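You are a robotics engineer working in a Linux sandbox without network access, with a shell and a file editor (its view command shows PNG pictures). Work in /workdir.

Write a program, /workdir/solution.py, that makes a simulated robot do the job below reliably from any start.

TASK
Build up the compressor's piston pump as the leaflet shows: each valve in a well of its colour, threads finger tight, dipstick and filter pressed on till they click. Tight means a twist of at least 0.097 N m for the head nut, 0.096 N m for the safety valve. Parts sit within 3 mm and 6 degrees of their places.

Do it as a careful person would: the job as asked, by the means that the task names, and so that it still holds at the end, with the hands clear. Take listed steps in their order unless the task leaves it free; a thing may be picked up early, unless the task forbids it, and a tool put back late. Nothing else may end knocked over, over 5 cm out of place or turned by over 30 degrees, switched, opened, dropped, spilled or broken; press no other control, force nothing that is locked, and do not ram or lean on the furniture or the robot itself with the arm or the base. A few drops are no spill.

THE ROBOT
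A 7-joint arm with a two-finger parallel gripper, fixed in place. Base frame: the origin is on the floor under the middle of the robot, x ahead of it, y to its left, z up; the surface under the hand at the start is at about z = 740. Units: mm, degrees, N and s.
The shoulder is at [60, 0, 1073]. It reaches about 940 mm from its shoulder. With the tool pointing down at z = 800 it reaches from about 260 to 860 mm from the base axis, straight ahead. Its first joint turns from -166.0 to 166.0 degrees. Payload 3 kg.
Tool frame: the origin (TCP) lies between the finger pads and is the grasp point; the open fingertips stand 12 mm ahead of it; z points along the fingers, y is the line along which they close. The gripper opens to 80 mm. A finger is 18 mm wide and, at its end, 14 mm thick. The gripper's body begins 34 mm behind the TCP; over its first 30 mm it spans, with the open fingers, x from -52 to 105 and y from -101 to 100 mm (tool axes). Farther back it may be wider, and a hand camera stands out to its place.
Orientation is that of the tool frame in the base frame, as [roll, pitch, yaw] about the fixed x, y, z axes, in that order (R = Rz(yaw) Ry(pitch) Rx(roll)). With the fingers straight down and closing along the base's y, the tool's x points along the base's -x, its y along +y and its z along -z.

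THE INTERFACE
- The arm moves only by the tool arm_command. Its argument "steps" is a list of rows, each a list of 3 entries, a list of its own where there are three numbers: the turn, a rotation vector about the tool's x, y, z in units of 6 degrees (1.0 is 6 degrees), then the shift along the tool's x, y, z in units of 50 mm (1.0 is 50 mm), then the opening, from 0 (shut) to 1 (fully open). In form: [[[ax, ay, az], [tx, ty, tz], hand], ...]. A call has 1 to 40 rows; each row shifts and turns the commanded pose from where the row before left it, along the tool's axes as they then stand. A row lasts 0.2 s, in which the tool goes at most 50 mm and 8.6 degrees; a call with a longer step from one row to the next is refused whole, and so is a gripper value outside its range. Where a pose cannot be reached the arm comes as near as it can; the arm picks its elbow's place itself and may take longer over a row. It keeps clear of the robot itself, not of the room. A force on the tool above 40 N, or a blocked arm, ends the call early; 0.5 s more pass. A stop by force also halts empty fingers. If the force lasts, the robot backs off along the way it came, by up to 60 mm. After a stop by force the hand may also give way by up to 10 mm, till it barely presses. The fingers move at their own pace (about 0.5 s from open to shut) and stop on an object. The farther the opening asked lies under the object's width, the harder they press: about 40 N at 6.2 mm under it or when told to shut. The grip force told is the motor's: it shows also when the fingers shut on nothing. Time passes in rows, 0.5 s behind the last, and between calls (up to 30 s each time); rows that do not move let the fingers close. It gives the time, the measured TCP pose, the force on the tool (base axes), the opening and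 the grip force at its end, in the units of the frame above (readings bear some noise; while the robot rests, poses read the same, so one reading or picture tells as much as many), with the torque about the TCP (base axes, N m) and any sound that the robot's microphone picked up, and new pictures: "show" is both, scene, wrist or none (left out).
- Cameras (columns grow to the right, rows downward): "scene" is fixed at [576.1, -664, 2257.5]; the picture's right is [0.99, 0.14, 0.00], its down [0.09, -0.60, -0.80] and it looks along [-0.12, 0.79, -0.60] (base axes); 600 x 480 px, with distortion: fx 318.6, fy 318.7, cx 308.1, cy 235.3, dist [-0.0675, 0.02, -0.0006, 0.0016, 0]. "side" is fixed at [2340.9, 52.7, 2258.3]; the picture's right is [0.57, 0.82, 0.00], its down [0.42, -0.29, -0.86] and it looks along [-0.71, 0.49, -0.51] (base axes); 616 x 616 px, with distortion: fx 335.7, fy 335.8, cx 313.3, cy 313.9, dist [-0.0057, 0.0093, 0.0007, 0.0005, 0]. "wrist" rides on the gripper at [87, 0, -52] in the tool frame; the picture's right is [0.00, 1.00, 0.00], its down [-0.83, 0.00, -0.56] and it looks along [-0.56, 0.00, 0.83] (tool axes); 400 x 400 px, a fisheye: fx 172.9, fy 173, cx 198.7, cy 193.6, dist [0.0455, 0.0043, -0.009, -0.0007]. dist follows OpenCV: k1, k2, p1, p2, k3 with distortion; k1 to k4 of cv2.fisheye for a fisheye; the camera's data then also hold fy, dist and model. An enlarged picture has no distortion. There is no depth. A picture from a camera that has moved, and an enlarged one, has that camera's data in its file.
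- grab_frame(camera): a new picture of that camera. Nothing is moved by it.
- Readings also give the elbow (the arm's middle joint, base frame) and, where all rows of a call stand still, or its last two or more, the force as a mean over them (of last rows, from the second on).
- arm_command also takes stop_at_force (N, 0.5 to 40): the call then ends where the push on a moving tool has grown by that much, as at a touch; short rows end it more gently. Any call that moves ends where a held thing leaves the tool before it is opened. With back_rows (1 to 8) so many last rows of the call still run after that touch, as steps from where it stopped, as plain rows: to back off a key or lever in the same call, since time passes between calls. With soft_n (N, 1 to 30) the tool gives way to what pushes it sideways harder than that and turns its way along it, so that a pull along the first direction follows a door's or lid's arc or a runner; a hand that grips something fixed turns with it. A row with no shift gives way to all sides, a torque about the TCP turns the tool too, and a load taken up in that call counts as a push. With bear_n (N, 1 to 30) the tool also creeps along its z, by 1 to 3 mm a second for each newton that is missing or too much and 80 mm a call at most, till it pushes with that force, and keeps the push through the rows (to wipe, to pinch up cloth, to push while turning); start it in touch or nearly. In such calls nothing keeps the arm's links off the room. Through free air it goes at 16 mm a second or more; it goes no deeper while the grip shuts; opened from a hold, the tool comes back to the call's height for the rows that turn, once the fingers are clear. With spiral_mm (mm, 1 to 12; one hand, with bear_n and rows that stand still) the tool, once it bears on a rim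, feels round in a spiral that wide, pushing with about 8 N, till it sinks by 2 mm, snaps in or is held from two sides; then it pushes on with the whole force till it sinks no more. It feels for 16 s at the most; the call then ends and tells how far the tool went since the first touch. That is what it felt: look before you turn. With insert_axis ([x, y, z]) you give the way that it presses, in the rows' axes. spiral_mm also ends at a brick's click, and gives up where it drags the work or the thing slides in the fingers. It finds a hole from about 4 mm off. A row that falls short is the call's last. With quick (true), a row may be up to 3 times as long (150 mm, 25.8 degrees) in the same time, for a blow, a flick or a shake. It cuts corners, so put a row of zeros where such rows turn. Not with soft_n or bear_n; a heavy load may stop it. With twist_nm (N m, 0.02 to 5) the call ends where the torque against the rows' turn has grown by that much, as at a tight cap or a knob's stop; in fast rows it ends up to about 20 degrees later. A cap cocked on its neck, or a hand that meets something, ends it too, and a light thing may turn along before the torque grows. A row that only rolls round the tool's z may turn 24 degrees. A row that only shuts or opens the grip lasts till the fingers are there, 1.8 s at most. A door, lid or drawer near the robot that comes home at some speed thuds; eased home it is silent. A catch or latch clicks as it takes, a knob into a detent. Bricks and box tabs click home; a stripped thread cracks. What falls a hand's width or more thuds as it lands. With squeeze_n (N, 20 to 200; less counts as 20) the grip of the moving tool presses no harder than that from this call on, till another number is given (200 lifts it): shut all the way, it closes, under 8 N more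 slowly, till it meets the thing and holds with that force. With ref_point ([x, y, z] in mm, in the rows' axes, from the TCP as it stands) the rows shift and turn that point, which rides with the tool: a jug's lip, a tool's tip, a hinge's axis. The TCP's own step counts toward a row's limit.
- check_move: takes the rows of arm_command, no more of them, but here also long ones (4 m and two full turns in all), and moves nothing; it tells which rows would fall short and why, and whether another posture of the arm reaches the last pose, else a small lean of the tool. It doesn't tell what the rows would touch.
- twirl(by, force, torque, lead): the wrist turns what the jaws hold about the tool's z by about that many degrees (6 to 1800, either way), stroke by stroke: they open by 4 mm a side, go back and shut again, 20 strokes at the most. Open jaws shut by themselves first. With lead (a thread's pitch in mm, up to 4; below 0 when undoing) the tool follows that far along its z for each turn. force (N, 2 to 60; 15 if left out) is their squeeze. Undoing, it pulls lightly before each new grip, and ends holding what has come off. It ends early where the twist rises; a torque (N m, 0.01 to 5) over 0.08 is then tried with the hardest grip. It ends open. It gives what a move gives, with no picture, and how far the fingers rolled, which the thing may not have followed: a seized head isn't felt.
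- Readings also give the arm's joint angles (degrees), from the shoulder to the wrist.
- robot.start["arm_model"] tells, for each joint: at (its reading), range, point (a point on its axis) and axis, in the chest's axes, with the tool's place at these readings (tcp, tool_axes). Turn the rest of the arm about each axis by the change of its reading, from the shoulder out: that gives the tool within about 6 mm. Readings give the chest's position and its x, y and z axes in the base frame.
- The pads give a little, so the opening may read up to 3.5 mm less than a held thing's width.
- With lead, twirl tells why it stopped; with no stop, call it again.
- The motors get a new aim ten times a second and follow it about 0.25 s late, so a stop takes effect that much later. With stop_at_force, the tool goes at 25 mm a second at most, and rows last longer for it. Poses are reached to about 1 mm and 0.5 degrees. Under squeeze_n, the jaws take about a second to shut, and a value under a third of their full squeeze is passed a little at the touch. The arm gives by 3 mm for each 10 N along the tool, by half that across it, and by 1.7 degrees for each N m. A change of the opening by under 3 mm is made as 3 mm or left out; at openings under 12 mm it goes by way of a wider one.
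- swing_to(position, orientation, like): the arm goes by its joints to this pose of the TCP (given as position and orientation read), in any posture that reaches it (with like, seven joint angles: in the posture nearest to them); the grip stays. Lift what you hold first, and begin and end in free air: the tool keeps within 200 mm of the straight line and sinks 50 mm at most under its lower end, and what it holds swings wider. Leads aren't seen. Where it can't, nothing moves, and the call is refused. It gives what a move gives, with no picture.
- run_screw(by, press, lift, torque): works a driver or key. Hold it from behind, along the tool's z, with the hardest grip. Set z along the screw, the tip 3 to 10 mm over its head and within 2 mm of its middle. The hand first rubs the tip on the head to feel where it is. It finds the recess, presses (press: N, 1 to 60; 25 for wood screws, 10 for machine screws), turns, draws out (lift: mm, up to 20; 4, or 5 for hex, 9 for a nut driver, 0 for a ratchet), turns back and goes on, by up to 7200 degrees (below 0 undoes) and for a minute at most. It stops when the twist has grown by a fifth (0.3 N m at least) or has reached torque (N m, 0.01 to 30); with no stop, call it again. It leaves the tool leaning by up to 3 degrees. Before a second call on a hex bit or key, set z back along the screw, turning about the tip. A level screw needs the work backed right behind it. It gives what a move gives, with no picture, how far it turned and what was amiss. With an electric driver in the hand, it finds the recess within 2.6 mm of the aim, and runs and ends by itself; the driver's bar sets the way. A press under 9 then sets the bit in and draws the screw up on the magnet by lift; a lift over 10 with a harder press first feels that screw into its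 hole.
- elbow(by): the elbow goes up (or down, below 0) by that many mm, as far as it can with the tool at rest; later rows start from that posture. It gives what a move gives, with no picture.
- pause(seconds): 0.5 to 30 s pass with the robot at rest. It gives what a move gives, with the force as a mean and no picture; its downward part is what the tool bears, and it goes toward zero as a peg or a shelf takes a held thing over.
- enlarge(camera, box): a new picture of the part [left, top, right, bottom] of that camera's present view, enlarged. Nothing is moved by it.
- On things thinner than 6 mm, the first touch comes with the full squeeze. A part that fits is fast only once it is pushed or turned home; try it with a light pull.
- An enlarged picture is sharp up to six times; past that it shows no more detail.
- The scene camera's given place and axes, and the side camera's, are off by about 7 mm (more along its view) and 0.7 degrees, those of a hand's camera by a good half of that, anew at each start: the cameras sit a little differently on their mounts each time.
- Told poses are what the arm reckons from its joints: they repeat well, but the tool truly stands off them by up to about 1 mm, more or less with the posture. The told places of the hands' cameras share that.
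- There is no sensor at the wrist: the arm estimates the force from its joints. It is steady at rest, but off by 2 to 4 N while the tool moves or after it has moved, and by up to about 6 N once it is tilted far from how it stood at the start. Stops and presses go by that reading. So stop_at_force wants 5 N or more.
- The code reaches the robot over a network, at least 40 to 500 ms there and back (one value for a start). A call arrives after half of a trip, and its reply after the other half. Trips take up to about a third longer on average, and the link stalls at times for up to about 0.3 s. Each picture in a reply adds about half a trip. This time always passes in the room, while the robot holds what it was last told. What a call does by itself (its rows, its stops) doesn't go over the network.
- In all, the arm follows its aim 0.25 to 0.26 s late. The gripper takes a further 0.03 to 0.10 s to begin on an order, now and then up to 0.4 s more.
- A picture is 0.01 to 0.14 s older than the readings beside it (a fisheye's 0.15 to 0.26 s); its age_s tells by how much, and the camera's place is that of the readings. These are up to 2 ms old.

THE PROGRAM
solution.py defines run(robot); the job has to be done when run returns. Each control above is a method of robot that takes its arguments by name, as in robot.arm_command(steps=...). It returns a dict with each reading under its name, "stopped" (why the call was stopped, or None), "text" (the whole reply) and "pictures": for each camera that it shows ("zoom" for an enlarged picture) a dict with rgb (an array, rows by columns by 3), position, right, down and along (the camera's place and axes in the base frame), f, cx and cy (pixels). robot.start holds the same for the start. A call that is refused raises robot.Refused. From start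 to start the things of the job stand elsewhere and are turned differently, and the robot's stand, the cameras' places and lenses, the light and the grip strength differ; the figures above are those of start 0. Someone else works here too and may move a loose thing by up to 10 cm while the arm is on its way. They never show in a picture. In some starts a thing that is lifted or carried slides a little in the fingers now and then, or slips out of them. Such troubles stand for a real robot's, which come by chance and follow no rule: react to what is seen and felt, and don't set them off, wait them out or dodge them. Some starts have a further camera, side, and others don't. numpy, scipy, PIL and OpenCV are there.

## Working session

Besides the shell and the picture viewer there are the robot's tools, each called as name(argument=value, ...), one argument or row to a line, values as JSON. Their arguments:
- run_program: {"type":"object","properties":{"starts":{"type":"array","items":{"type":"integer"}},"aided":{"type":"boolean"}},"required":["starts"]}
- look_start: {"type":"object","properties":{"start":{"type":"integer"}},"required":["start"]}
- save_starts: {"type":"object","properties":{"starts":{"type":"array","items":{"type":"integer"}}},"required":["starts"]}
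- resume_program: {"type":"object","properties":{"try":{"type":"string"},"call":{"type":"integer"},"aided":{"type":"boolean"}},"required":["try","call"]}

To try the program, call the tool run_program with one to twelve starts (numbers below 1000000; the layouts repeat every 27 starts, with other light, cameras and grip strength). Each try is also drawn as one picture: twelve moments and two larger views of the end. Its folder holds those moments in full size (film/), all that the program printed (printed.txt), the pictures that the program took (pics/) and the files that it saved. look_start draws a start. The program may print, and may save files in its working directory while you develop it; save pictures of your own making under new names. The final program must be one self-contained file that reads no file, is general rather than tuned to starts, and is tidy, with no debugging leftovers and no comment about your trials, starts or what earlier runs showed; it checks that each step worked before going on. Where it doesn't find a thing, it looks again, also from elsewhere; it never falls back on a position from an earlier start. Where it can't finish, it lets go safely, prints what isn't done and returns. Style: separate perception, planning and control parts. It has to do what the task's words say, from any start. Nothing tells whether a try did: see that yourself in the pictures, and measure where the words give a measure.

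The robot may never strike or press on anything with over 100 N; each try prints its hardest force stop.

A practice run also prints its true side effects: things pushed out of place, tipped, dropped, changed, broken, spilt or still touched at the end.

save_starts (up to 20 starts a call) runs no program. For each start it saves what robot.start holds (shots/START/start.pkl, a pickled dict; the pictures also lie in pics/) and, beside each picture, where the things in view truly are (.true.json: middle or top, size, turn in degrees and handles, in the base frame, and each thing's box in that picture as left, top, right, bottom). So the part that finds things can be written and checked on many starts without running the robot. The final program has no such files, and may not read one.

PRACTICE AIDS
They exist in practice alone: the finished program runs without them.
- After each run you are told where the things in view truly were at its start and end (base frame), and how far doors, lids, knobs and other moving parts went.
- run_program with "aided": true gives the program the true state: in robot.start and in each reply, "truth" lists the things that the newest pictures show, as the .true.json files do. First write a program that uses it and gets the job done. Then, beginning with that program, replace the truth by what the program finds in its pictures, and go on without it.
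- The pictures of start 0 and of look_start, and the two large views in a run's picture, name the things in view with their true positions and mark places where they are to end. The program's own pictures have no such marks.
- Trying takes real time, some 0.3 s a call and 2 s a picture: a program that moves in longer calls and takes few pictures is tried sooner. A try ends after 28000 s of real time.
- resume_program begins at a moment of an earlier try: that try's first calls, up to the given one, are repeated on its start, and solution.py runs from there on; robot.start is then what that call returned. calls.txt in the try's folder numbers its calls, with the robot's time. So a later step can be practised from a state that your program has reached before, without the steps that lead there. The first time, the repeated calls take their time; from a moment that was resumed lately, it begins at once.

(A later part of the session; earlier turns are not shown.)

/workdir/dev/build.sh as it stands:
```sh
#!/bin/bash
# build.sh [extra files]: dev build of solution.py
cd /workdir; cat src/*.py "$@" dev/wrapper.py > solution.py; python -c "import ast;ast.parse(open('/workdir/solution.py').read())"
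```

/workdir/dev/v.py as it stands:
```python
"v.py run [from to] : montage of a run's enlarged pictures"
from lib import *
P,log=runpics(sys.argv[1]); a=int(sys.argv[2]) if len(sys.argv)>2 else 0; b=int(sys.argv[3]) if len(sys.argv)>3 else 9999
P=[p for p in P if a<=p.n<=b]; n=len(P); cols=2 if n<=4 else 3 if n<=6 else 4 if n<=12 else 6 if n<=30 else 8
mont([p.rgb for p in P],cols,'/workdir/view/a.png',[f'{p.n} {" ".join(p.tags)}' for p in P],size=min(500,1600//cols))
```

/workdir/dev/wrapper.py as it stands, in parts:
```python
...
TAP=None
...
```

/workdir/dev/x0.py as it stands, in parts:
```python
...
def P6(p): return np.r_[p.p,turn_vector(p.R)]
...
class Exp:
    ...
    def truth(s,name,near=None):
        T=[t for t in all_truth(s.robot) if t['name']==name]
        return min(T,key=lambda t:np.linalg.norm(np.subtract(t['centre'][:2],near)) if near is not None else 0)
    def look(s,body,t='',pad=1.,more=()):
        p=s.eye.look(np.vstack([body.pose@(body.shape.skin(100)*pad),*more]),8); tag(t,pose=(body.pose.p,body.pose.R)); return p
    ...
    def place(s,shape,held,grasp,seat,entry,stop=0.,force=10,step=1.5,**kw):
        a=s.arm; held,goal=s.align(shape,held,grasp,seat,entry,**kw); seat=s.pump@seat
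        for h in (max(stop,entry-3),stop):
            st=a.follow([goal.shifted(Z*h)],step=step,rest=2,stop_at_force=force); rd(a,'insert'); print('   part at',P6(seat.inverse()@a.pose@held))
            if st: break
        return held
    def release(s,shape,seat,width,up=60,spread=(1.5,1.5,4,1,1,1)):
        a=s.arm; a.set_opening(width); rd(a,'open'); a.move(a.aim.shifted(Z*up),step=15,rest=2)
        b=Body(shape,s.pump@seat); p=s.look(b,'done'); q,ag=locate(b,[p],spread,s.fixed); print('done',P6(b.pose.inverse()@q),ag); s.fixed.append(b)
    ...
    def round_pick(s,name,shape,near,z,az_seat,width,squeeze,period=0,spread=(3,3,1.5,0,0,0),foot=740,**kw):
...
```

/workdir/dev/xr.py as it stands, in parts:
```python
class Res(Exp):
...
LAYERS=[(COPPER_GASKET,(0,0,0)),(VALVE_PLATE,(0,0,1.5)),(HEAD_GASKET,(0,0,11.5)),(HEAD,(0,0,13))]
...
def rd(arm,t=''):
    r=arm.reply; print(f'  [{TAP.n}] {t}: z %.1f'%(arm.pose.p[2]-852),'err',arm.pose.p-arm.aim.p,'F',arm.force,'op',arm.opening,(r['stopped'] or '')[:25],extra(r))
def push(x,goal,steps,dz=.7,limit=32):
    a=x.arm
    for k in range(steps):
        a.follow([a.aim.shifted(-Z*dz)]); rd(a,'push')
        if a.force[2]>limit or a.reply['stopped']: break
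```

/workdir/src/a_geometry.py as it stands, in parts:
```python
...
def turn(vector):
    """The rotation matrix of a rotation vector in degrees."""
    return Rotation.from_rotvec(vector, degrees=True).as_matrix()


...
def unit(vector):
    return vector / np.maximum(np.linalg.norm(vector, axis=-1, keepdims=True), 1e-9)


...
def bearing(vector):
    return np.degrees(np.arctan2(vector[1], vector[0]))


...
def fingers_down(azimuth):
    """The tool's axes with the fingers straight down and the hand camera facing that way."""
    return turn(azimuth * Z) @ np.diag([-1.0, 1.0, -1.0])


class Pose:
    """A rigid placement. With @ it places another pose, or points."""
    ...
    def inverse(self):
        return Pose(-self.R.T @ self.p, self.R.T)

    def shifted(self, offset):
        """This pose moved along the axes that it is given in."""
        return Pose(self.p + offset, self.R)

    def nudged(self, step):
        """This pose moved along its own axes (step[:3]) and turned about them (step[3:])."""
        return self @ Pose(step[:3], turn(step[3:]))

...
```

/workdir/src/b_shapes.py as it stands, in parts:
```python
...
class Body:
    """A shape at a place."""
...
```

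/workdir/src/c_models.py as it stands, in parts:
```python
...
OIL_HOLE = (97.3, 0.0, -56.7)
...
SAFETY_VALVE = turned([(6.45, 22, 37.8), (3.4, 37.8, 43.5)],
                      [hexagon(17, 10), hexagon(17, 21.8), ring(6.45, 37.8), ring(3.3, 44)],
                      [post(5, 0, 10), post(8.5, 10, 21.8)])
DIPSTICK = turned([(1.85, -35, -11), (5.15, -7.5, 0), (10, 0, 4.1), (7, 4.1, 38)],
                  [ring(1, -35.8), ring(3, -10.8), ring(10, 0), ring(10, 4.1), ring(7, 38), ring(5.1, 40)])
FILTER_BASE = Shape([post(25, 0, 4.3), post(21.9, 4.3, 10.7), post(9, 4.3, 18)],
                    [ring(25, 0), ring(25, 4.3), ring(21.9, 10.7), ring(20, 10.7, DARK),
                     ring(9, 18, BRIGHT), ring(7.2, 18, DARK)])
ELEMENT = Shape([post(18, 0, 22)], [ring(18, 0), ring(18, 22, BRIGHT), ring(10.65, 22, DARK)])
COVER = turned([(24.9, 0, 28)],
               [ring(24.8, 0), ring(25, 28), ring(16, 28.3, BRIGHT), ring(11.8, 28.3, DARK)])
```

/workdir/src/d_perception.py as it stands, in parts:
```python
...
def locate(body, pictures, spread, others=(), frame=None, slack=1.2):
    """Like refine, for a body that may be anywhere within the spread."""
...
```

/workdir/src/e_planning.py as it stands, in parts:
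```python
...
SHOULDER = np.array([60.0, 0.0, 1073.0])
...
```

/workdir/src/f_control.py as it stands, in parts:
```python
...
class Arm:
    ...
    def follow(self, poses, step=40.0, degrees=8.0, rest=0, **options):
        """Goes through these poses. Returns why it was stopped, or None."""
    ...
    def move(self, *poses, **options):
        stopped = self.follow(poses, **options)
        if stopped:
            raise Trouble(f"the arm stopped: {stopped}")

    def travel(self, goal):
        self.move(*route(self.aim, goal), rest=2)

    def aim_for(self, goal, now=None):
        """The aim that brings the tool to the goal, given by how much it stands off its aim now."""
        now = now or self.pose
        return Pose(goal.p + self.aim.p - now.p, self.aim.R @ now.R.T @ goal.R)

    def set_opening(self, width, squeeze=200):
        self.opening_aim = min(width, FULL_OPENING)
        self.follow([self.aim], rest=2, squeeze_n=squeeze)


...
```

resume_program(
  try="021_start2",
  call=624,
  aided=true,
)

```text
start 2: the program ran to its end; ended at 1391 s after 93 calls; force stops 0; side effects: none; picture: runs/022_start2/film.png
truly, at the start (base frame, mm): copper gasket middle [223.0, 575.0, 755.0], turned -38.0 degrees; valve plate middle [371.0, 737.0, 745.0], turned -170.0 degrees; delivery valve middle [483.0, 334.0, 747.0], turned 142.0 degrees; intake valve middle [664.0, 322.0, 747.0], turned -16.0 degrees; intake valve middle [763.0, 190.0, 747.0], turned -151.0 degrees; head gasket middle [282.0, 650.0, 755.0], turned -38.0 degrees; cylinder head middle [793.0, 337.0, 767.0], turned 30.0 degrees; pleated element middle [679.0, 162.0, 751.0], turned 74.0 degrees; pump dipstick middle [403.0, 412.0, 750.0], turned -58.0 degrees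; safety valve middle [149.0, 754.0, 793.0], turned -52.0 degrees; filter base middle [706.0, 425.0, 749.0], turned 143.0 degrees; filter cover middle [501.0, 216.0, 754.0], turned 163.0 degrees
truly, at the end (base frame, mm): copper gasket middle [495.0, 495.0, 853.0], turned -45.0 degrees; valve plate middle [495.0, 496.0, 859.0], turned -45.0 degrees; head gasket middle [495.0, 495.0, 864.0], turned -45.0 degrees; cylinder head middle [495.0, 495.0, 892.0], turned -45.0 degrees; pleated element middle [679.0, 162.0, 751.0], turned 74.0 degrees; head nut middle [544.0, 472.0, 896.0], turned -122.0 degrees; head nut middle [562.0, 155.0, 745.0], turned -84.0 degrees; head nut middle [521.0, 442.0, 896.0], turned 7.0 degrees; pump dipstick middle [403.0, 412.0, 750.0], turned -58.0 degrees; safety valve middle [512.0, 478.0, 918.0], turned -105.0 degrees; filter base middle [706.0, 425.0, 749.0], turned 143.0 degrees; filter cover middle [501.0, 216.0, 754.0], turned 163.0 degrees; leaflet middle [612.0, 794.0, 873.0], turned -38.0 degrees; gasket rest middle [257.0, 619.0, 747.0], turned -38.0 degrees
--- safety valve
hover [148.31 754.47 771.15] 7.916876585158003 0.8511904761904762
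  [5] down: z -58.0 err [ 0.49  0.93 -1.15] F [0.2 1.4 0.2] op 32.6  
at [148.49 754.4  770.73] 8.045715218228365 0.7904191616766467 in hand [-0.48 -1.36  0.57 -0.29  0.26  0.26]
  [7] shut: z -58.0 err [ 0.39  0.83 -1.15] F [0.2 1.3 0.2] op 16.2  
  [8] lift: z -28.2 err [-0.01  1.13 -1.35] F [ 1.2  0.8 -1.7] op 16.2  
held [ 0.42 -1.01  0.61 -0.43  0.28 -0.41] 0.785234899328859
held [ 0.41 -0.95  0.52 -0.57  0.09  0.3 ] 0.722972972972973
  off [-1.34 -0.23 23.8  -0.15 -0.25  0.84]
held [ 0.52 -0.85  0.4  -0.69 -0.25 -0.01] 0.759493670886076
  off [-0.14  0.65 11.61  0.16 -0.36 -0.52]
held [ 0.52 -0.82  0.32 -0.89 -0.39 -0.2 ] 0.7341772151898734
  off [ 0.41  0.12  3.64 -0.28 -0.06 -0.19]
  [17] insert: z 72.4 err [-0.3   0.77 -1.17] F [ 0.  -0.3 -0.8] op 16.2  
   part at [ 0.48 -0.07  6.5  -0.32 -0.18 -0.23]
  [18] insert: z 71.3 err [0. 0. 0.] F [ 0.1 -0.3  0.1] op 16.2 stopped in row 8: the for {'stopped in row 8': "the force on the tool changed by as much as was asked; the commanded pose now lies on the row's line, as far along as the tool got"}
   part at [ 0.2  -0.21  5.4  -0.32 -0.18 -0.23]
[(922.0, -105.0)]
0 z 70.6 16.2 [1.4 0.6 1.1] [(922.0, -165.0)] 
1 z 70.2 16.2 [-1.9 -3.1  2.4] [(921.0, 75.0)] 
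2 z 69.8 16.2 [-0.7 -3.  -0.8] [(921.0, -45.0)] 
3 z 69.3 16.2 [-1.4 -1.6  2.1] [(920.0, -165.0)] 
4 z 68.9 16.2 [-1.5 -0.9  1. ] [(920.0, 75.0)] 
5 z 68.5 16.2 [-2.7 -2.9 -1.9] [(920.0, -45.0)] 
6 z 68.1 16.3 [-2.2 -4.7 -5.9] [(919.0, -166.0)] 
7 z 67.7 16.2 [-7.9 -7.   6.5] [(919.0, 75.0)] 
8 z 67.3 16.3 [-3.9 -5.6 -1.2] [(918.0, -44.0)] 
9 z 66.8 16.2 [ 3.1 -1.9  0.5] [(918.0, -105.0)] 
10 z 66.4 16.2 [ 1.7 -1.6  0.2] [(918.0, -105.0)] 
11 z 66.4 16.2 [ 1.9 -1.2 -0.5] [(918.0, -105.0)] 
12 z 66.4 16.2 [1.7 0.2 1.1] [(918.0, -105.0)] 
13 z 66.4 16.2 [ 1.1 -2.3 -1.1] [(918.0, -105.0)] 
14 z 66.4 16.2 [ 2.5  0.4 -0.7] [(918.0, -105.0)] 
cpu 1 s, 93 calls
```

```bash
cd /workdir && cat > dev/x11.py <<'E'
def run(robot):
    x=Res(robot,LAYERS+[(SAFETY_VALVE,(24,0,44))]); a=x.arm
    def tz(n): return [(t['centre'],t['tilt']) for t in TAP.last_truth if t['name']==n]
    print('--- base')
    held,g=x.round_pick('filter base',FILTER_BASE,(706,425),23.5,(0,180),18,40,open_=12)
    seat=Pose([-17,0,52.2])
    held=x.place(FILTER_BASE,held,g,seat,15,stop=-1,step=.8,force=6,spread=(3,.5,6,1,5,0))
    x.look(Body(FILTER_BASE,a.pose@held),'on',1.2); print(tz('filter base'))
    push(x,None,22); x.look(Body(FILTER_BASE,a.pose@held),'pushed',1.2); print(tz('filter base'),a.reply['text'][-200:])
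    x.release(FILTER_BASE,seat,30,spread=(1.5,1.5,4,1,1,0)); print(tz('filter base'))
    print('--- element')
    held,g=x.round_pick('pleated element',ELEMENT,(679,162),22,(0,180),36,20)
    seat=Pose([-17,0,56.5])
    held=x.place(ELEMENT,held,g,seat,14,stop=-1,step=.8,force=6,spread=(3,.5,6,1,5,0))
    x.release(ELEMENT,seat,46,spread=(1.5,1.5,4,1,1,0)); print(tz('pleated element'))
    print('--- cover')
    held,g=x.round_pick('filter cover',COVER,(501,216),20,(0,180),50,40)
    held=x.place(COVER,held,g,seat,22,stop=-1,step=.8,force=6,spread=(3,.5,6,1,5,0))
    x.look(Body(COVER,a.pose@held),'on',1.2); print(tz('filter cover'))
    push(x,None,22); x.look(Body(COVER,a.pose@held),'pushed',1.2); print(tz('filter cover'))
    x.release(COVER,seat,60,spread=(1.5,1.5,4,1,1,0)); print(tz('filter cover'))
E
dev/build.sh dev/state.py dev/x0.py dev/xr.py dev/x11.py
```

```text
(no output)
```

resume_program(
  try="022_start2",
  call=717,
  aided=true,
)

```text
start 2: the program crashed; ended at 1448 s after 43 calls; force stops 0; side effects: none; picture: runs/023_start2/film.png
truly, at the start (base frame, mm): copper gasket middle [223.0, 575.0, 755.0], turned -38.0 degrees; valve plate middle [371.0, 737.0, 745.0], turned -170.0 degrees; delivery valve middle [483.0, 334.0, 747.0], turned 142.0 degrees; intake valve middle [664.0, 322.0, 747.0], turned -16.0 degrees; intake valve middle [763.0, 190.0, 747.0], turned -151.0 degrees; head gasket middle [282.0, 650.0, 755.0], turned -38.0 degrees; cylinder head middle [793.0, 337.0, 767.0], turned 30.0 degrees; pleated element middle [679.0, 162.0, 751.0], turned 74.0 degrees; pump dipstick middle [403.0, 412.0, 750.0], turned -58.0 degrees; safety valve middle [149.0, 754.0, 793.0], turned -52.0 degrees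; filter base middle [706.0, 425.0, 749.0], turned 143.0 degrees; filter cover middle [501.0, 216.0, 754.0], turned 163.0 degrees
truly, at the end (base frame, mm): valve plate middle [495.0, 496.0, 859.0], turned -45.0 degrees; cylinder head middle [495.0, 495.0, 892.0], turned -45.0 degrees; pleated element middle [679.0, 162.0, 751.0], turned 74.0 degrees; head nut middle [544.0, 472.0, 896.0], turned -122.0 degrees; head nut middle [209.0, 469.0, 745.0], turned 46.0 degrees; head nut middle [521.0, 442.0, 896.0], turned 7.0 degrees; pump dipstick middle [403.0, 412.0, 750.0], turned -58.0 degrees; safety valve middle [512.0, 478.0, 918.0], turned -105.0 degrees; filter base middle [483.0, 507.0, 916.0], turned -153.0 degrees; filter cover middle [501.0, 216.0, 754.0], turned 163.0 degrees; gasket rest middle [257.0, 619.0, 747.0], turned -38.0 degrees; leaflet middle [612.0, 794.0, 873.0], turned -38.0 degrees
2] push: z 80.3 err [0.  0.3 2.6] F [-1.2  0.5  6.6] op 18.9  
  [23] push: z 80.3 err [0.  0.3 3.3] F [-0.9  0.8  6.4] op 18.9  
  [24] push: z 80.3 err [-0.1  0.1  4. ] F [-0.6  1.8  7.9] op 18.9  
  [25] push: z 80.2 err [0.  0.3 4.6] F [-1.6  0.  10.1] op 18.9  
  [26] push: z 80.2 err [0.  0.3 5.3] F [-1.8  0.  10.1] op 18.9  
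  [27] push: z 80.2 err [0.  0.3 6. ] F [-3.   1.3 11.6] op 18.9  
  [28] push: z 80.2 err [0.  0.3 6.7] F [-1.4  0.8 13. ] op 18.9  
  [29] push: z 80.2 err [0.  0.3 7.4] F [-1.4  0.7 13. ] op 18.9  
  [30] push: z 80.1 err [0.  0.3 8. ] F [-1.9  0.  14.9] op 18.9  
  [31] push: z 80.0 err [0.  0.3 8.6] F [-2.4 -0.8 16.9] op 18.9  
  [32] push: z 80.0 err [0.  0.3 9.3] F [-2.4 -0.8 16.9] op 18.9  
  [33] push: z 80.0 err [ 0.   0.3 10. ] F [-4.6 -1.1 18.8] op 18.9  
  [34] push: z 79.1 err [-0.3  0.3  9.8] F [-6.2 -4.1 19.5] op 18.9  {'heard': 'snap'}
  [35] push: z 79.1 err [-0.3  0.3 10.5] F [-6.5 -4.5 21.2] op 18.9  
  [36] push: z 79.1 err [-0.2  0.3 11.2] F [-6.5 -4.6 21.4] op 18.9  
  [37] push: z 79.1 err [-0.2  0.3 11.9] F [-6.9 -5.3 23.3] op 18.9  
  [38] push: z 79.1 err [0. 0. 0.] F [-7.3 -5.8 25.1] op 18.9  
  [39] push: z 79.1 err [0.  0.  0.7] F [-7.2 -5.7 25. ] op 18.9  
  [40] push: z 79.1 err [0.  0.  1.4] F [-7.4 -6.3 26.8] op 18.9  
[([483.0, 508.0, 916.0], 0)] ow: [245.1, 135.1, 1305.9]
joints allow a turn about the tool's z of: [230.0, -150.0]
chest position: [-0.7, -0.5, 1073.2]
chest axes: [[1.0, 0.0, 0.0006], [0.0, 1.0, 0.0006], [-0.0006, -0.0006, 1.0]]
  [42] open: z 79.2 err [ 0.  -0.1  1.5] F [-1.1  0.3  0.1] op 29.8  
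cpu 1 s, 43 calls
Traceback (most recent call last):
  File "solution.py", line 815, in run
    try: _run(TAP)
         ~~~~^^^^^
  File "solution.py", line 771, in run
    x.release(FILTER_BASE,seat,30,spread=(1.5,1.5,4,1,1,0)); print(tz('filter base'))
    ~~~~~~~~~^^^^^^^^^^^^^^^^^^^^^^^^^^^^^^^^^^^^^^^^^^^^^^
  File "solution.py", line 725, in release
    a=s.arm; a.set_opening(width); rd(a,'open'); a.move(a.aim.shifted(Z*up),step=15,rest=2)
                                                 ~~~~~~^^^^^^^^^^^^^^^^^^^^^^^^^^^^^^^^^^^^
  File "solution.py", line 615, in move
    raise Trouble(f"the arm stopped: {stopped}")
<run_path>.Trouble: the arm stopped: it fell short
```

```bash
cd /workdir && cat runs/023_start2/printed.txt | cut -c1-150 | head -48; cd dev; python v.py 023
```

```text
--- base
hover [705.73 425.61 740.71] -109.99999999999999 0.761744966442953
  [4] down: z -87.8 err [-0.33  0.59 -0.01] F [0.1 2.1 1.3] op 30.2  
at [706.05 425.86 740.18] -109.99999999999999 0.597457627118644 in hand [-0.11  0.76 -0.47  0.17  0.1   0.02]
  [6] shut: z -87.7 err [-0.33  0.59  0.09] F [-1.4  1.3  3. ] op 18.9  
  [7] lift: z -58.9 err [-0.73  0.09 -1.11] F [-0.5  1.2 -0.4] op 18.9  
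held [-0.38 -0.13 -0.73 -0.14  0.58  0.6 ] 0.7174887892376681
held [-0.62 -0.14 -0.94 -0.28  0.69  0.6 ] 0.7420814479638009
  off [-0.32  0.26 23.15 -0.24  0.09  0.4 ]
held [-0.54 -0.16 -0.87 -0.34  0.67  0.6 ] 0.7432432432432432
  off [ 0.32  0.34 12.23 -0.27  0.08 -0.12]
held [-0.54 -0.14 -0.87 -0.23  0.69  0.6 ] 0.7488789237668162
  off [-0.17 -0.27  3.93  0.22 -0.11 -0.15]
  [16] insert: z 88.6 err [-0.37  0.28 -0.53] F [ 0.   1.5 -0.3] op 18.9  
   part at [-0.37 -0.41 12.02  0.16 -0.12 -0.13]
  [17] insert: z 80.5 err [0. 0. 0.] F [-0.7  1.2  1.1] op 18.9 stopped in row 15: the fo {'stopped in row 15': "the force on the tool changed by as m
   part at [-0.44 -0.1   3.92  0.06 -0.11 -0.13]
[([483.0, 507.0, 917.0], 1)]
  [19] push: z 80.5 err [0.  0.1 0.7] F [-0.6  1.2  2.5] op 18.9  
  [20] push: z 80.4 err [0.  0.  1.3] F [-0.5  1.4  2.8] op 18.9  
  [21] push: z 80.4 err [0.  0.1 2. ] F [-0.7  1.   4.5] op 18.9  
  [22] push: z 80.3 err [0.  0.3 2.6] F [-1.2  0.5  6.6] op 18.9  
  [23] push: z 80.3 err [0.  0.3 3.3] F [-0.9  0.8  6.4] op 18.9  
  [24] push: z 80.3 err [-0.1  0.1  4. ] F [-0.6  1.8  7.9] op 18.9  
  [25] push: z 80.2 err [0.  0.3 4.6] F [-1.6  0.  10.1] op 18.9  
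  [26] push: z 80.2 err [0.  0.3 5.3] F [-1.8  0.  10.1] op 18.9  
  [27] push: z 80.2 err [0.  0.3 6. ] F [-3.   1.3 11.6] op 18.9  
  [28] push: z 80.2 err [0.  0.3 6.7] F [-1.4  0.8 13. ] op 18.9  
  [29] push: z 80.2 err [0.  0.3 7.4] F [-1.4  0.7 13. ] op 18.9  
  [30] push: z 80.1 err [0.  0.3 8. ] F [-1.9  0.  14.9] op 18.9  
  [31] push: z 80.0 err [0.  0.3 8.6] F [-2.4 -0.8 16.9] op 18.9  
  [32] push: z 80.0 err [0.  0.3 9.3] F [-2.4 -0.8 16.9] op 18.9  
  [33] push: z 80.0 err [ 0.   0.3 10. ] F [-4.6 -1.1 18.8] op 18.9  
  [34] push: z 79.1 err [-0.3  0.3  9.8] F [-6.2 -4.1 19.5] op 18.9  {'heard': 'snap'}
  [35] push: z 79.1 err [-0.3  0.3 10.5] F [-6.5 -4.5 21.2] op 18.9  
  [36] push: z 79.1 err [-0.2  0.3 11.2] F [-6.5 -4.6 21.4] op 18.9  
  [37] push: z 79.1 err [-0.2  0.3 11.9] F [-6.9 -5.3 23.3] op 18.9  
  [38] push: z 79.1 err [0. 0. 0.] F [-7.3 -5.8 25.1] op 18.9  
  [39] push: z 79.1 err [0.  0.  0.7] F [-7.2 -5.7 25. ] op 18.9  
  [40] push: z 79.1 err [0.  0.  1.4] F [-7.4 -6.3 26.8] op 18.9  
[([483.0, 508.0, 916.0], 0)] ow: [245.1, 135.1, 1305.9]
joints allow a turn about the tool's z of: [230.0, -150.0]
chest position: [-0.7, -0.5, 1073.2]
chest axes: [[1.0, 0.0, 0.0006], [0.0, 1.0, 0.0006], [-0.0006, -0.0006, 1.0]]
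  [42] open: z 79.2 err [ 0.  -0.1  1.5] F [-1.1  0.3  0.1] op 29.8  
cpu 1 s, 43 calls
Traceback (most recent call last):
```

View /workdir/view/a.png

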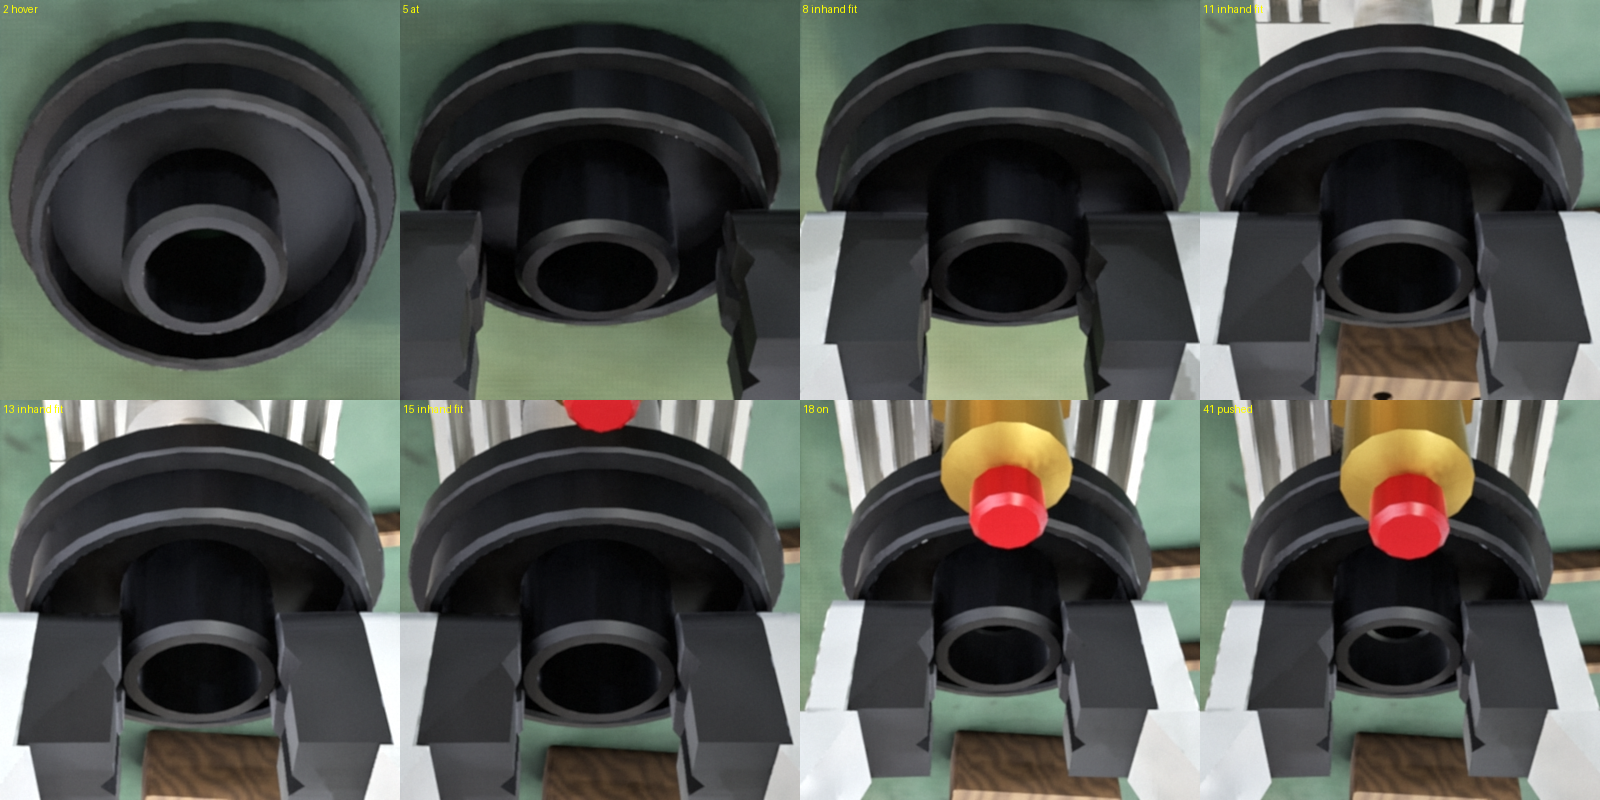

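```bash
cd /workdir/dev && python - <<'E'
from lib import *
log=pickle.load(open('/workdir/runs/023_start2/log.pkl','rb'))
for n in (34,38,40,42,43):
    e=log[n]; r=e['reply']; print(n,np.sum([s[1] for s in e['args']['steps']],0)*50,r['position'],r['ft_force'],r['stopped'],[k for k in r if k not in log[33]['reply']])
print(log[42]['reply']['text']);print(log[43]['reply']['text'])
E
```

```text
34 [-0.01  0.    0.7 ] [482.0, 508.2, 931.1] [-6.2, -4.1, 19.5] None ['heard']
38 [-0.01  0.    0.7 ] [482.1, 508.2, 931.1] [-7.3, -5.8, 25.1] None []
40 [-0.01  0.01  0.7 ] [482.1, 508.2, 931.1] [-7.4, -6.3, 26.8] None []
42 [0. 0. 0.] [482.1, 508.1, 931.2] [-1.1, 0.3, 0.1] None ['mean force']
43 [  0.84  -0.52 -59.99] [482.9, 507.8, 976.8] [-0.6, 1.4, -2.2] None ['mean force']
clock: 1445.8
position: [482.1, 508.1, 931.2]
orientation: [-179.7, -0.8, -45.8]
ft_force: [-1.1, 0.3, 0.1]
mean force: [-0.74, 0.51, 0.23]
ft_torque: [-0.01, -0.4, 0.09]
opening: 29.8
finger_force: 0.0
joint angles: [26.5, 30.8, 27.3, 100.4, -18.2, 52.8, -72.7]
elbow: [244.0, 134.2, 1307.0]
joints allow a turn about the tool's z of: [210.0, -150.0]
chest position: [0.1, -0.1, 1073.0]
chest axes: [[1.0, 0.0, 0.0], [0.0, 1.0, 0.0], [0.0, 0.0, 1.0]]
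clock: 1447.7
position: [482.9, 507.8, 976.8]
orientation: [-179.7, -0.8, -45.7]
ft_force: [-0.6, 1.4, -2.2]
mean force: [-0.68, 1.12, -1.9]
ft_torque: [-0.12, -0.39, 0.19]
opening: 29.8
finger_force: 0.1
joint angles: [25.6, 27.4, 28.6, 98.6, -16.1, 57.8, -74.1]
elbow: [232.0, 126.2, 1320.1]
joints allow a turn about the tool's z of: [210.0, -150.0]
chest position: [0.1, -0.1, 1073.0]
chest axes: [[1.0, 0.0, 0.0], [0.0, 1.0, 0.0], [0.0, 0.0, 1.0]]
```

```bash
cd /workdir && cat >> dev/xr.py <<'E'
def push(x,goal,steps,dz=1.5,limit=32,axis=-Z):
    a=x.arm; start=a.aim
    for k in range(steps):
        g=start.shifted(axis*dz*(k+1)); a.follow([g]); r=a.reply
        if r['stopped']: rd(a,'push'); return
        a.aim=g; print('   push z %.1f'%(a.pose.p[2]-852),a.force,r.get('heard',''))
        if a.force[2]>limit: break
    a.follow([start],step=5,rest=2); rd(a,'back')
E
cat > dev/x11.py <<'E'
def run(robot):
    x=Res(robot,LAYERS+[(SAFETY_VALVE,(24,0,44)),(FILTER_BASE,(-17,0,55))]); a=x.arm
    def tz(n): return [(t['centre'],t['tilt']) for t in TAP.last_truth if t['name']==n]
    x.look(x.fixed[-1],'base',1.2)
    print('--- element')
    held,g=x.round_pick('pleated element',ELEMENT,(679,162),22,(0,180),36,20)
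    seat=Pose([-17,0,59.3])
    held=x.place(ELEMENT,held,g,seat,14,stop=-1,step=.8,force=6,spread=(3,.5,6,1,5,0))
    x.release(ELEMENT,seat,46,spread=(1.5,1.5,4,1,1,0)); print(tz('pleated element'))
    print('--- cover')
    held,g=x.round_pick('filter cover',COVER,(501,216),20,(0,180),50,40)
    held=x.place(COVER,held,g,seat,22,stop=-1,step=.8,force=6,spread=(3,.5,6,1,5,0))
    x.look(Body(COVER,a.pose@held),'on',1.2); print(tz('filter cover'))
    push(x,None,14); x.look(Body(COVER,a.pose@held),'pushed',1.2); print(tz('filter cover'))
    x.release(COVER,seat,60,spread=(1.5,1.5,4,1,1,0)); print(tz('filter cover'))
    print('--- dipstick')
    t=x.truth('pump dipstick'); c=np.array(t['centre']); a.opening_aim=34
    a.travel(Pose(c+Z*70,fingers_down(bearing(c-SHOULDER)))); p=x.eye.look(c+np.array([[40,40,0],[-40,-40,0],[40,-40,0],[-40,40,0]]))
    def lying(h): return Pose([*c[:2],751.],turn(h*Z)@turn(-95*Y))   # h: heading of the tip
    pose,ag=max((locate(Body(DIPSTICK,lying(h)),[p],(2,5,5,10,4,0)) for h in range(0,360,20)),key=lambda f:f[1]); print(pose.p,pose.R[:,2],ag)
    d=unit(-pose.R[:,2]*(1,1,0)); h=bearing(d); print('tip heading',h)
    grip=pose@np.array([0,0,22.]); R=fingers_down(h); R=turn(-45*np.cross(Z,d))@R; print(R[:,2],R[:,0])
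    g=Pose([*grip[:2],756.5],R); a.travel(g.shifted(Z*40)); p=x.look(Body(DIPSTICK,pose),'hover'); pose,ag=locate(Body(DIPSTICK,pose),[p],(1,3,3,4,3,0)); print(pose.p,pose.R[:,2],ag,a.reply['joint angles'])
    a.follow([g],step=3,rest=2,stop_at_force=8); rd(a,'down'); p=x.look(Body(DIPSTICK,pose),'at'); held=p.tool.inverse()@pose; print(held.p,held.R[:,2])
    a.set_opening(0,200); rd(a,'shut'); a.move(a.aim.shifted(Z*40),step=10,rest=2)
    def inhand(held):
        p=x.look(Body(DIPSTICK,a.pose@held),'inhand'); q,ag=locate(Body(DIPSTICK,p.tool@held),[p],(2,1,2,1,5,1),x.fixed,p.tool); held=p.tool.inverse()@q; print('held',held.p,held.R[:,2],ag); return held,p
    held,p=inhand(held)
    for k in (-1,1):
        seat=x.pump@Pose(OIL_HOLE,turn((90+90*k)*Z)); goal=seat@held.inverse()
        if (goal.R[:,2]@x.pump.R[:,0])<0: break
    print(x.pump.R.T@goal.R)
    a.travel(goal.shifted(Z*75))
    for hgt in (50,41,None):
        held,p=inhand(held); goal=seat@held.inverse(); print('  off',P6(seat.inverse()@p.tool@held),a.reply['joint angles'])
        if hgt: a.move(a.aim_for(goal.shifted(Z*hgt),p.tool),step=5,rest=2)
    goal=a.aim_for(goal,p.tool)
    for hgt in (25,12,-1):
        st=a.follow([goal.shifted(Z*hgt)],step=2,rest=2,stop_at_force=6); rd(a,'insert'); print('   part at',P6(seat.inverse()@a.pose@held)); x.look(Body(DIPSTICK,a.pose@held),'in',1.2)
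        if st: break
    push(x,None,14); held,p=inhand(held); print('   part at',P6(seat.inverse()@a.pose@held),tz('pump dipstick'))
    a.set_opening(34); a.move(a.aim.nudged(np.array([0,0,-50.,0,0,0])),rest=2); x.look(Body(DIPSTICK,seat),'done',1.2); print(tz('pump dipstick'))
E
dev/build.sh dev/state.py dev/x0.py dev/xr.py dev/x11.py
```

```text
(no output)
```

resume_program(
  try="023_start2",
  call=760,
  aided=true,
)

```text
start 2: the program ran to its end; ended at 1600 s after 98 calls; force stops 0; side effects: none; picture: runs/024_start2/film.png
truly, at the start (base frame, mm): copper gasket middle [223.0, 575.0, 755.0], turned -38.0 degrees; valve plate middle [371.0, 737.0, 745.0], turned -170.0 degrees; delivery valve middle [483.0, 334.0, 747.0], turned 142.0 degrees; intake valve middle [664.0, 322.0, 747.0], turned -16.0 degrees; intake valve middle [763.0, 190.0, 747.0], turned -151.0 degrees; head gasket middle [282.0, 650.0, 755.0], turned -38.0 degrees; cylinder head middle [793.0, 337.0, 767.0], turned 30.0 degrees; pleated element middle [679.0, 162.0, 751.0], turned 74.0 degrees; pump dipstick middle [403.0, 412.0, 750.0], turned -58.0 degrees; safety valve middle [149.0, 754.0, 793.0], turned -52.0 degrees; filter base middle [706.0, 425.0, 749.0], turned 143.0 degrees; filter cover middle [501.0, 216.0, 754.0], turned 163.0 degrees
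truly, at the end (base frame, mm): copper gasket middle [495.0, 495.0, 853.0], turned -45.0 degrees; valve plate middle [495.0, 496.0, 859.0], turned -45.0 degrees; head gasket middle [495.0, 495.0, 864.0], turned -45.0 degrees; cylinder head middle [495.0, 495.0, 892.0], turned -45.0 degrees; pleated element middle [483.0, 508.0, 923.0], turned 154.0 degrees; head nut middle [544.0, 472.0, 896.0], turned -122.0 degrees; head nut middle [209.0, 469.0, 745.0], turned 46.0 degrees; head nut middle [521.0, 442.0, 896.0], turned 7.0 degrees; pump dipstick middle [403.0, 412.0, 750.0], turned -58.0 degrees; safety valve middle [512.0, 478.0, 918.0], turned -105.0 degrees; filter base middle [483.0, 507.0, 916.0], turned -153.0 degrees; filter cover middle [483.0, 507.0, 926.0], turned -127.0 degrees; leaflet middle [612.0, 794.0, 873.0], turned -38.0 degrees; gasket rest middle [257.0, 619.0, 747.0], turned -38.0 degrees
.8 -5.7] op 49.3  
[([483.0, 508.0, 926.0], 0)]
  [55] open: z 78.9 err [ 0.1  0.1 -1.9] F [-0.9  2.8 -1.1] op 60.3  
done [-0.19 -0.19  1.42 -0.13 -0.21 -0.  ] 0.6268656716417911
[([483.0, 507.0, 926.0], 0)]
--- dipstick
[403.5  414.48 750.56] [-0.56 -0.82 -0.1 ] 0.8961538461538462
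tip heading 55.54231475447213
[ 0.4   0.58 -0.71] [-0.4  -0.58 -0.71]
[403.41 415.12 750.55] [-0.56 -0.82 -0.09] 0.7403314917127072 [-34.5, 71.6, 64.5, 138.3, -151.2, 38.7, 84.1]
  [62] down: z -79.2 err [0. 0. 0.] F [1.7 0.8 2.1] op 34.2 stopped in row 10: the fo {'stopped in row 10': "the force on the tool changed by as much as was asked; the commanded pose now lies on the row's line, as far along as the tool got"}
[ 0.58  0.5  31.41] [ 0.77 -0.01 -0.64]
  [64] shut: z -79.1 err [0.  0.  0.1] F [1.8 0.7 1.6] op 0.0  
held [-1.03 -0.72 33.44] [ 0.77 -0.   -0.64] 0.2696629213483146
[[-0.64  0.02 -0.77]
 [ 0.01  1.    0.01]
 [ 0.77 -0.   -0.64]]
held [ 2.6  -1.3  36.34] [ 0.73 -0.01 -0.68] 0.4576271186440678
  off [-6.18  0.16 76.03  0.51  3.45  1.01] [-24.3, 79.6, 74.6, 88.8, -26.0, 67.1, 89.1]
held [ 6.59 -1.92 38.69] [ 0.68  0.02 -0.74] 0.10852713178294573
  off [-4.48 -0.58 51.5  -1.08  4.39  0.07] [-23.4, 78.5, 71.8, 89.4, -27.8, 64.7, 89.6]
held [ 3.17  1.59 37.26] [ 0.74  0.01 -0.68] 0.42134831460674155
  off [ 3.18  3.35 39.86  0.37 -4.82 -1.31] [-23.2, 76.5, 70.4, 91.2, -30.4, 61.9, 90.2]
  [74] insert: z -9.4 err [-0.21  0.75 -0.38] F [1.6 0.9 0.4] op 0.0  
   part at [ 1.37 -0.16 24.32 -0.17 -0.31 -0.24]
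  [76] insert: z -22.8 err [ 0.29  0.65 -0.78] F [1.5 0.3 0.8] op 0.0  
   part at [ 1.79  0.13 10.92 -0.17 -0.31 -0.24]
  [78] insert: z -36.1 err [-0.21  1.15 -1.08] F [ 2.4 -1.1 -1.2] op 0.0  
   part at [ 1.09  0.13 -2.38 -0.17 -0.31 -0.24]
   push z -37.5 [ 2.2 -1.1 -1.3] 
   push z -39.2 [ 1.9 -1.3 -1.2] 
   push z -40.6 [ 1.6 -1.5 -1.4] 
   push z -42.1 [ 1.4 -1.6 -0.8] 
   push z -43.5 [ 1.1 -1.5 -0.4] 
   push z -45.0 [ 0.7 -1.  -0.4] 
   push z -46.4 [ 0.3 -0.8 -0.6] 
   push z -47.8 [ 0.3 -1.  -0.9] 
   push z -49.4 [ 0.8 -1.1 -0.2] 
   push z -51.1 [ 1.6 -0.2 -0.4] 
   push z -52.5 [0.  0.  0.4] 
   push z -53.8 [ 0.6 -0.2  0.2] 
   push z -55.0 [ 1.1 -1.1  0.5] 
   push z -57.1 [ 0.6 -0.5  0.4] 
  [94] back: z -35.8 err [ 0.29  1.15 -0.78] F [ 0.5  0.2 -0.6] op 0.0  
held [ 5.29  1.8  38.18] [ 0.71  0.04 -0.71] 0.3902439024390244
   part at [-0.67  0.7  -1.16 -1.79  2.18 -0.58] [([403.0, 412.0, 750.0], 95)]
[([403.0, 412.0, 750.0], 95)]
cpu 8 s, 98 calls
```

```bash
cd /workdir && cat runs/024_start2/printed.txt | cut -c1-130 | head -50; cd dev; python v.py 024
```

```text
--- element
hover [678.54 162.43 740.58] -125.00000000000001 0.9774436090225563
  [5] down: z -90.0 err [ 0.06  0.57 -0.58] F [1.1 2.  0.4] op 51.8  
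at [678.83 162.23 740.57] -125.00000000000001 0.9924812030075187 in hand [0.5  0.85 0.75 0.18 0.25 0.  ]
  [7] shut: z -90.3 err [-0.04  0.87 -0.88] F [0.7 1.6 0.3] op 35.4  
  [8] lift: z -61.0 err [ 0.16  0.57 -1.58] F [-0.8  0.7 -0.5] op 35.4  
held [ 1.14 -0.02  1.04  0.07 -0.15 -0.66] 0.8571428571428571
held [ 1.2  -0.01  1.09  0.11 -0.14 -0.66] 0.8646616541353384
  off [ 0.11 -0.07 23.87  0.1   0.26  0.02]
held [ 1.14  0.02  1.01  0.13 -0.17 -0.66] 0.8872180451127819
  off [-0.22 -0.33 11.79  0.1   0.22  0.  ]
held [ 1.23  0.01  1.1   0.18 -0.17 -0.66] 0.9393939393939394
  off [-0.1  -0.18  4.03 -0.08 -0.41  0.03]
  [17] insert: z 91.7 err [-0.66 -0.5   0.11] F [0.2 1.7 0.6] op 35.4  
   part at [ 0.06 -0.18 11.48  0.08  0.23  0.01]
  [18] insert: z 81.3 err [-0.26 -0.1   1.71] F [-0.6  0.9  4.1] op 35.4  
   part at [0.1  0.39 1.08 0.08 0.13 0.01]
  [19] open: z 81.4 err [-0.26 -0.2   1.81] F [-0.1  1.7  0.2] op 46.4  
done [ 0.11  0.29  1.41 -0.16 -0.06 -0.  ] 0.9029126213592233
[([483.0, 508.0, 923.0], 0)]
--- cover
hover [500.74 216.32 741.05] -115.0 0.6691449814126395
  [25] down: z -92.5 err [-0.24  0.28 -1.55] F [-1.3  0.9  0.5] op 66.4  
at [501.1  215.97 740.91] -114.99999999999997 0.5985130111524164 in hand [ 0.23  0.98  1.2   0.25 -0.28 -0.25]
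  [27] shut: z -92.4 err [-0.24  0.28 -1.45] F [-1.2  1.   0.5] op 49.3  
  [28] lift: z -63.2 err [0. 0. 0.] F [1.4 0.2 0.3] op 49.3  
held [ 0.02  0.07  1.12  0.2  -0.17 -0.02] 0.6728624535315985
held [ 0.05 -0.    1.12  0.07 -0.2  -0.02] 0.6802973977695167
  off [ 0.37  1.81 23.92 -0.17 -0.19  0.1 ]
held [ 0.01 -0.01  1.11  0.08 -0.17 -0.02] 0.6579925650557621
  off [-0.26 -0.83 11.94 -0.14 -0.14  0.1 ]
held [ 0.05 -0.02  1.12  0.03 -0.18 -0.02] 0.6617100371747212
  off [-0.15  0.38  3.16 -0.08  0.26 -0.26]
  [37] insert: z 97.1 err [ 1.03  1.02 -1.06] F [-1.   1.4 -0.1] op 49.3  
   part at [ 0.03 -0.12 18.92 -0.16  0.22 -0.25]
  [38] insert: z 80.8 err [0. 0. 0.] F [-1.1  2.4  0.3] op 49.3 stopped in row 26: the fo {'stopped in row 26': "the force on the 
   part at [-0.05 -0.33  2.62 -0.16  0.22 -0.25]
[([483.0, 507.0, 928.0], 0)]
   push z 80.8 [-1.2  2.1  3.7] 
   push z 80.7 [-1.5  1.8  5.5] 
   push z 80.7 [-2.5  0.4  7.7] 
   push z 80.6 [-3.5 -0.7 11.2] 
   push z 80.6 [-4.  -1.2 13.3] 
   push z 80.5 [-4.8 -2.3 16.7] 
   push z 80.5 [-5.3 -2.9 18.8] 
   push z 79.6 [-5.5 -3.  19.9] snap
   push z 79.6 [-5.9 -3.9 22. ] 
   push z 79.5 [-6.7 -4.8 25.7] 
   push z 79.4 [-7.  -5.3 27.6] 
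   push z 78.8 [-7.9 -6.2 30.4] 
```

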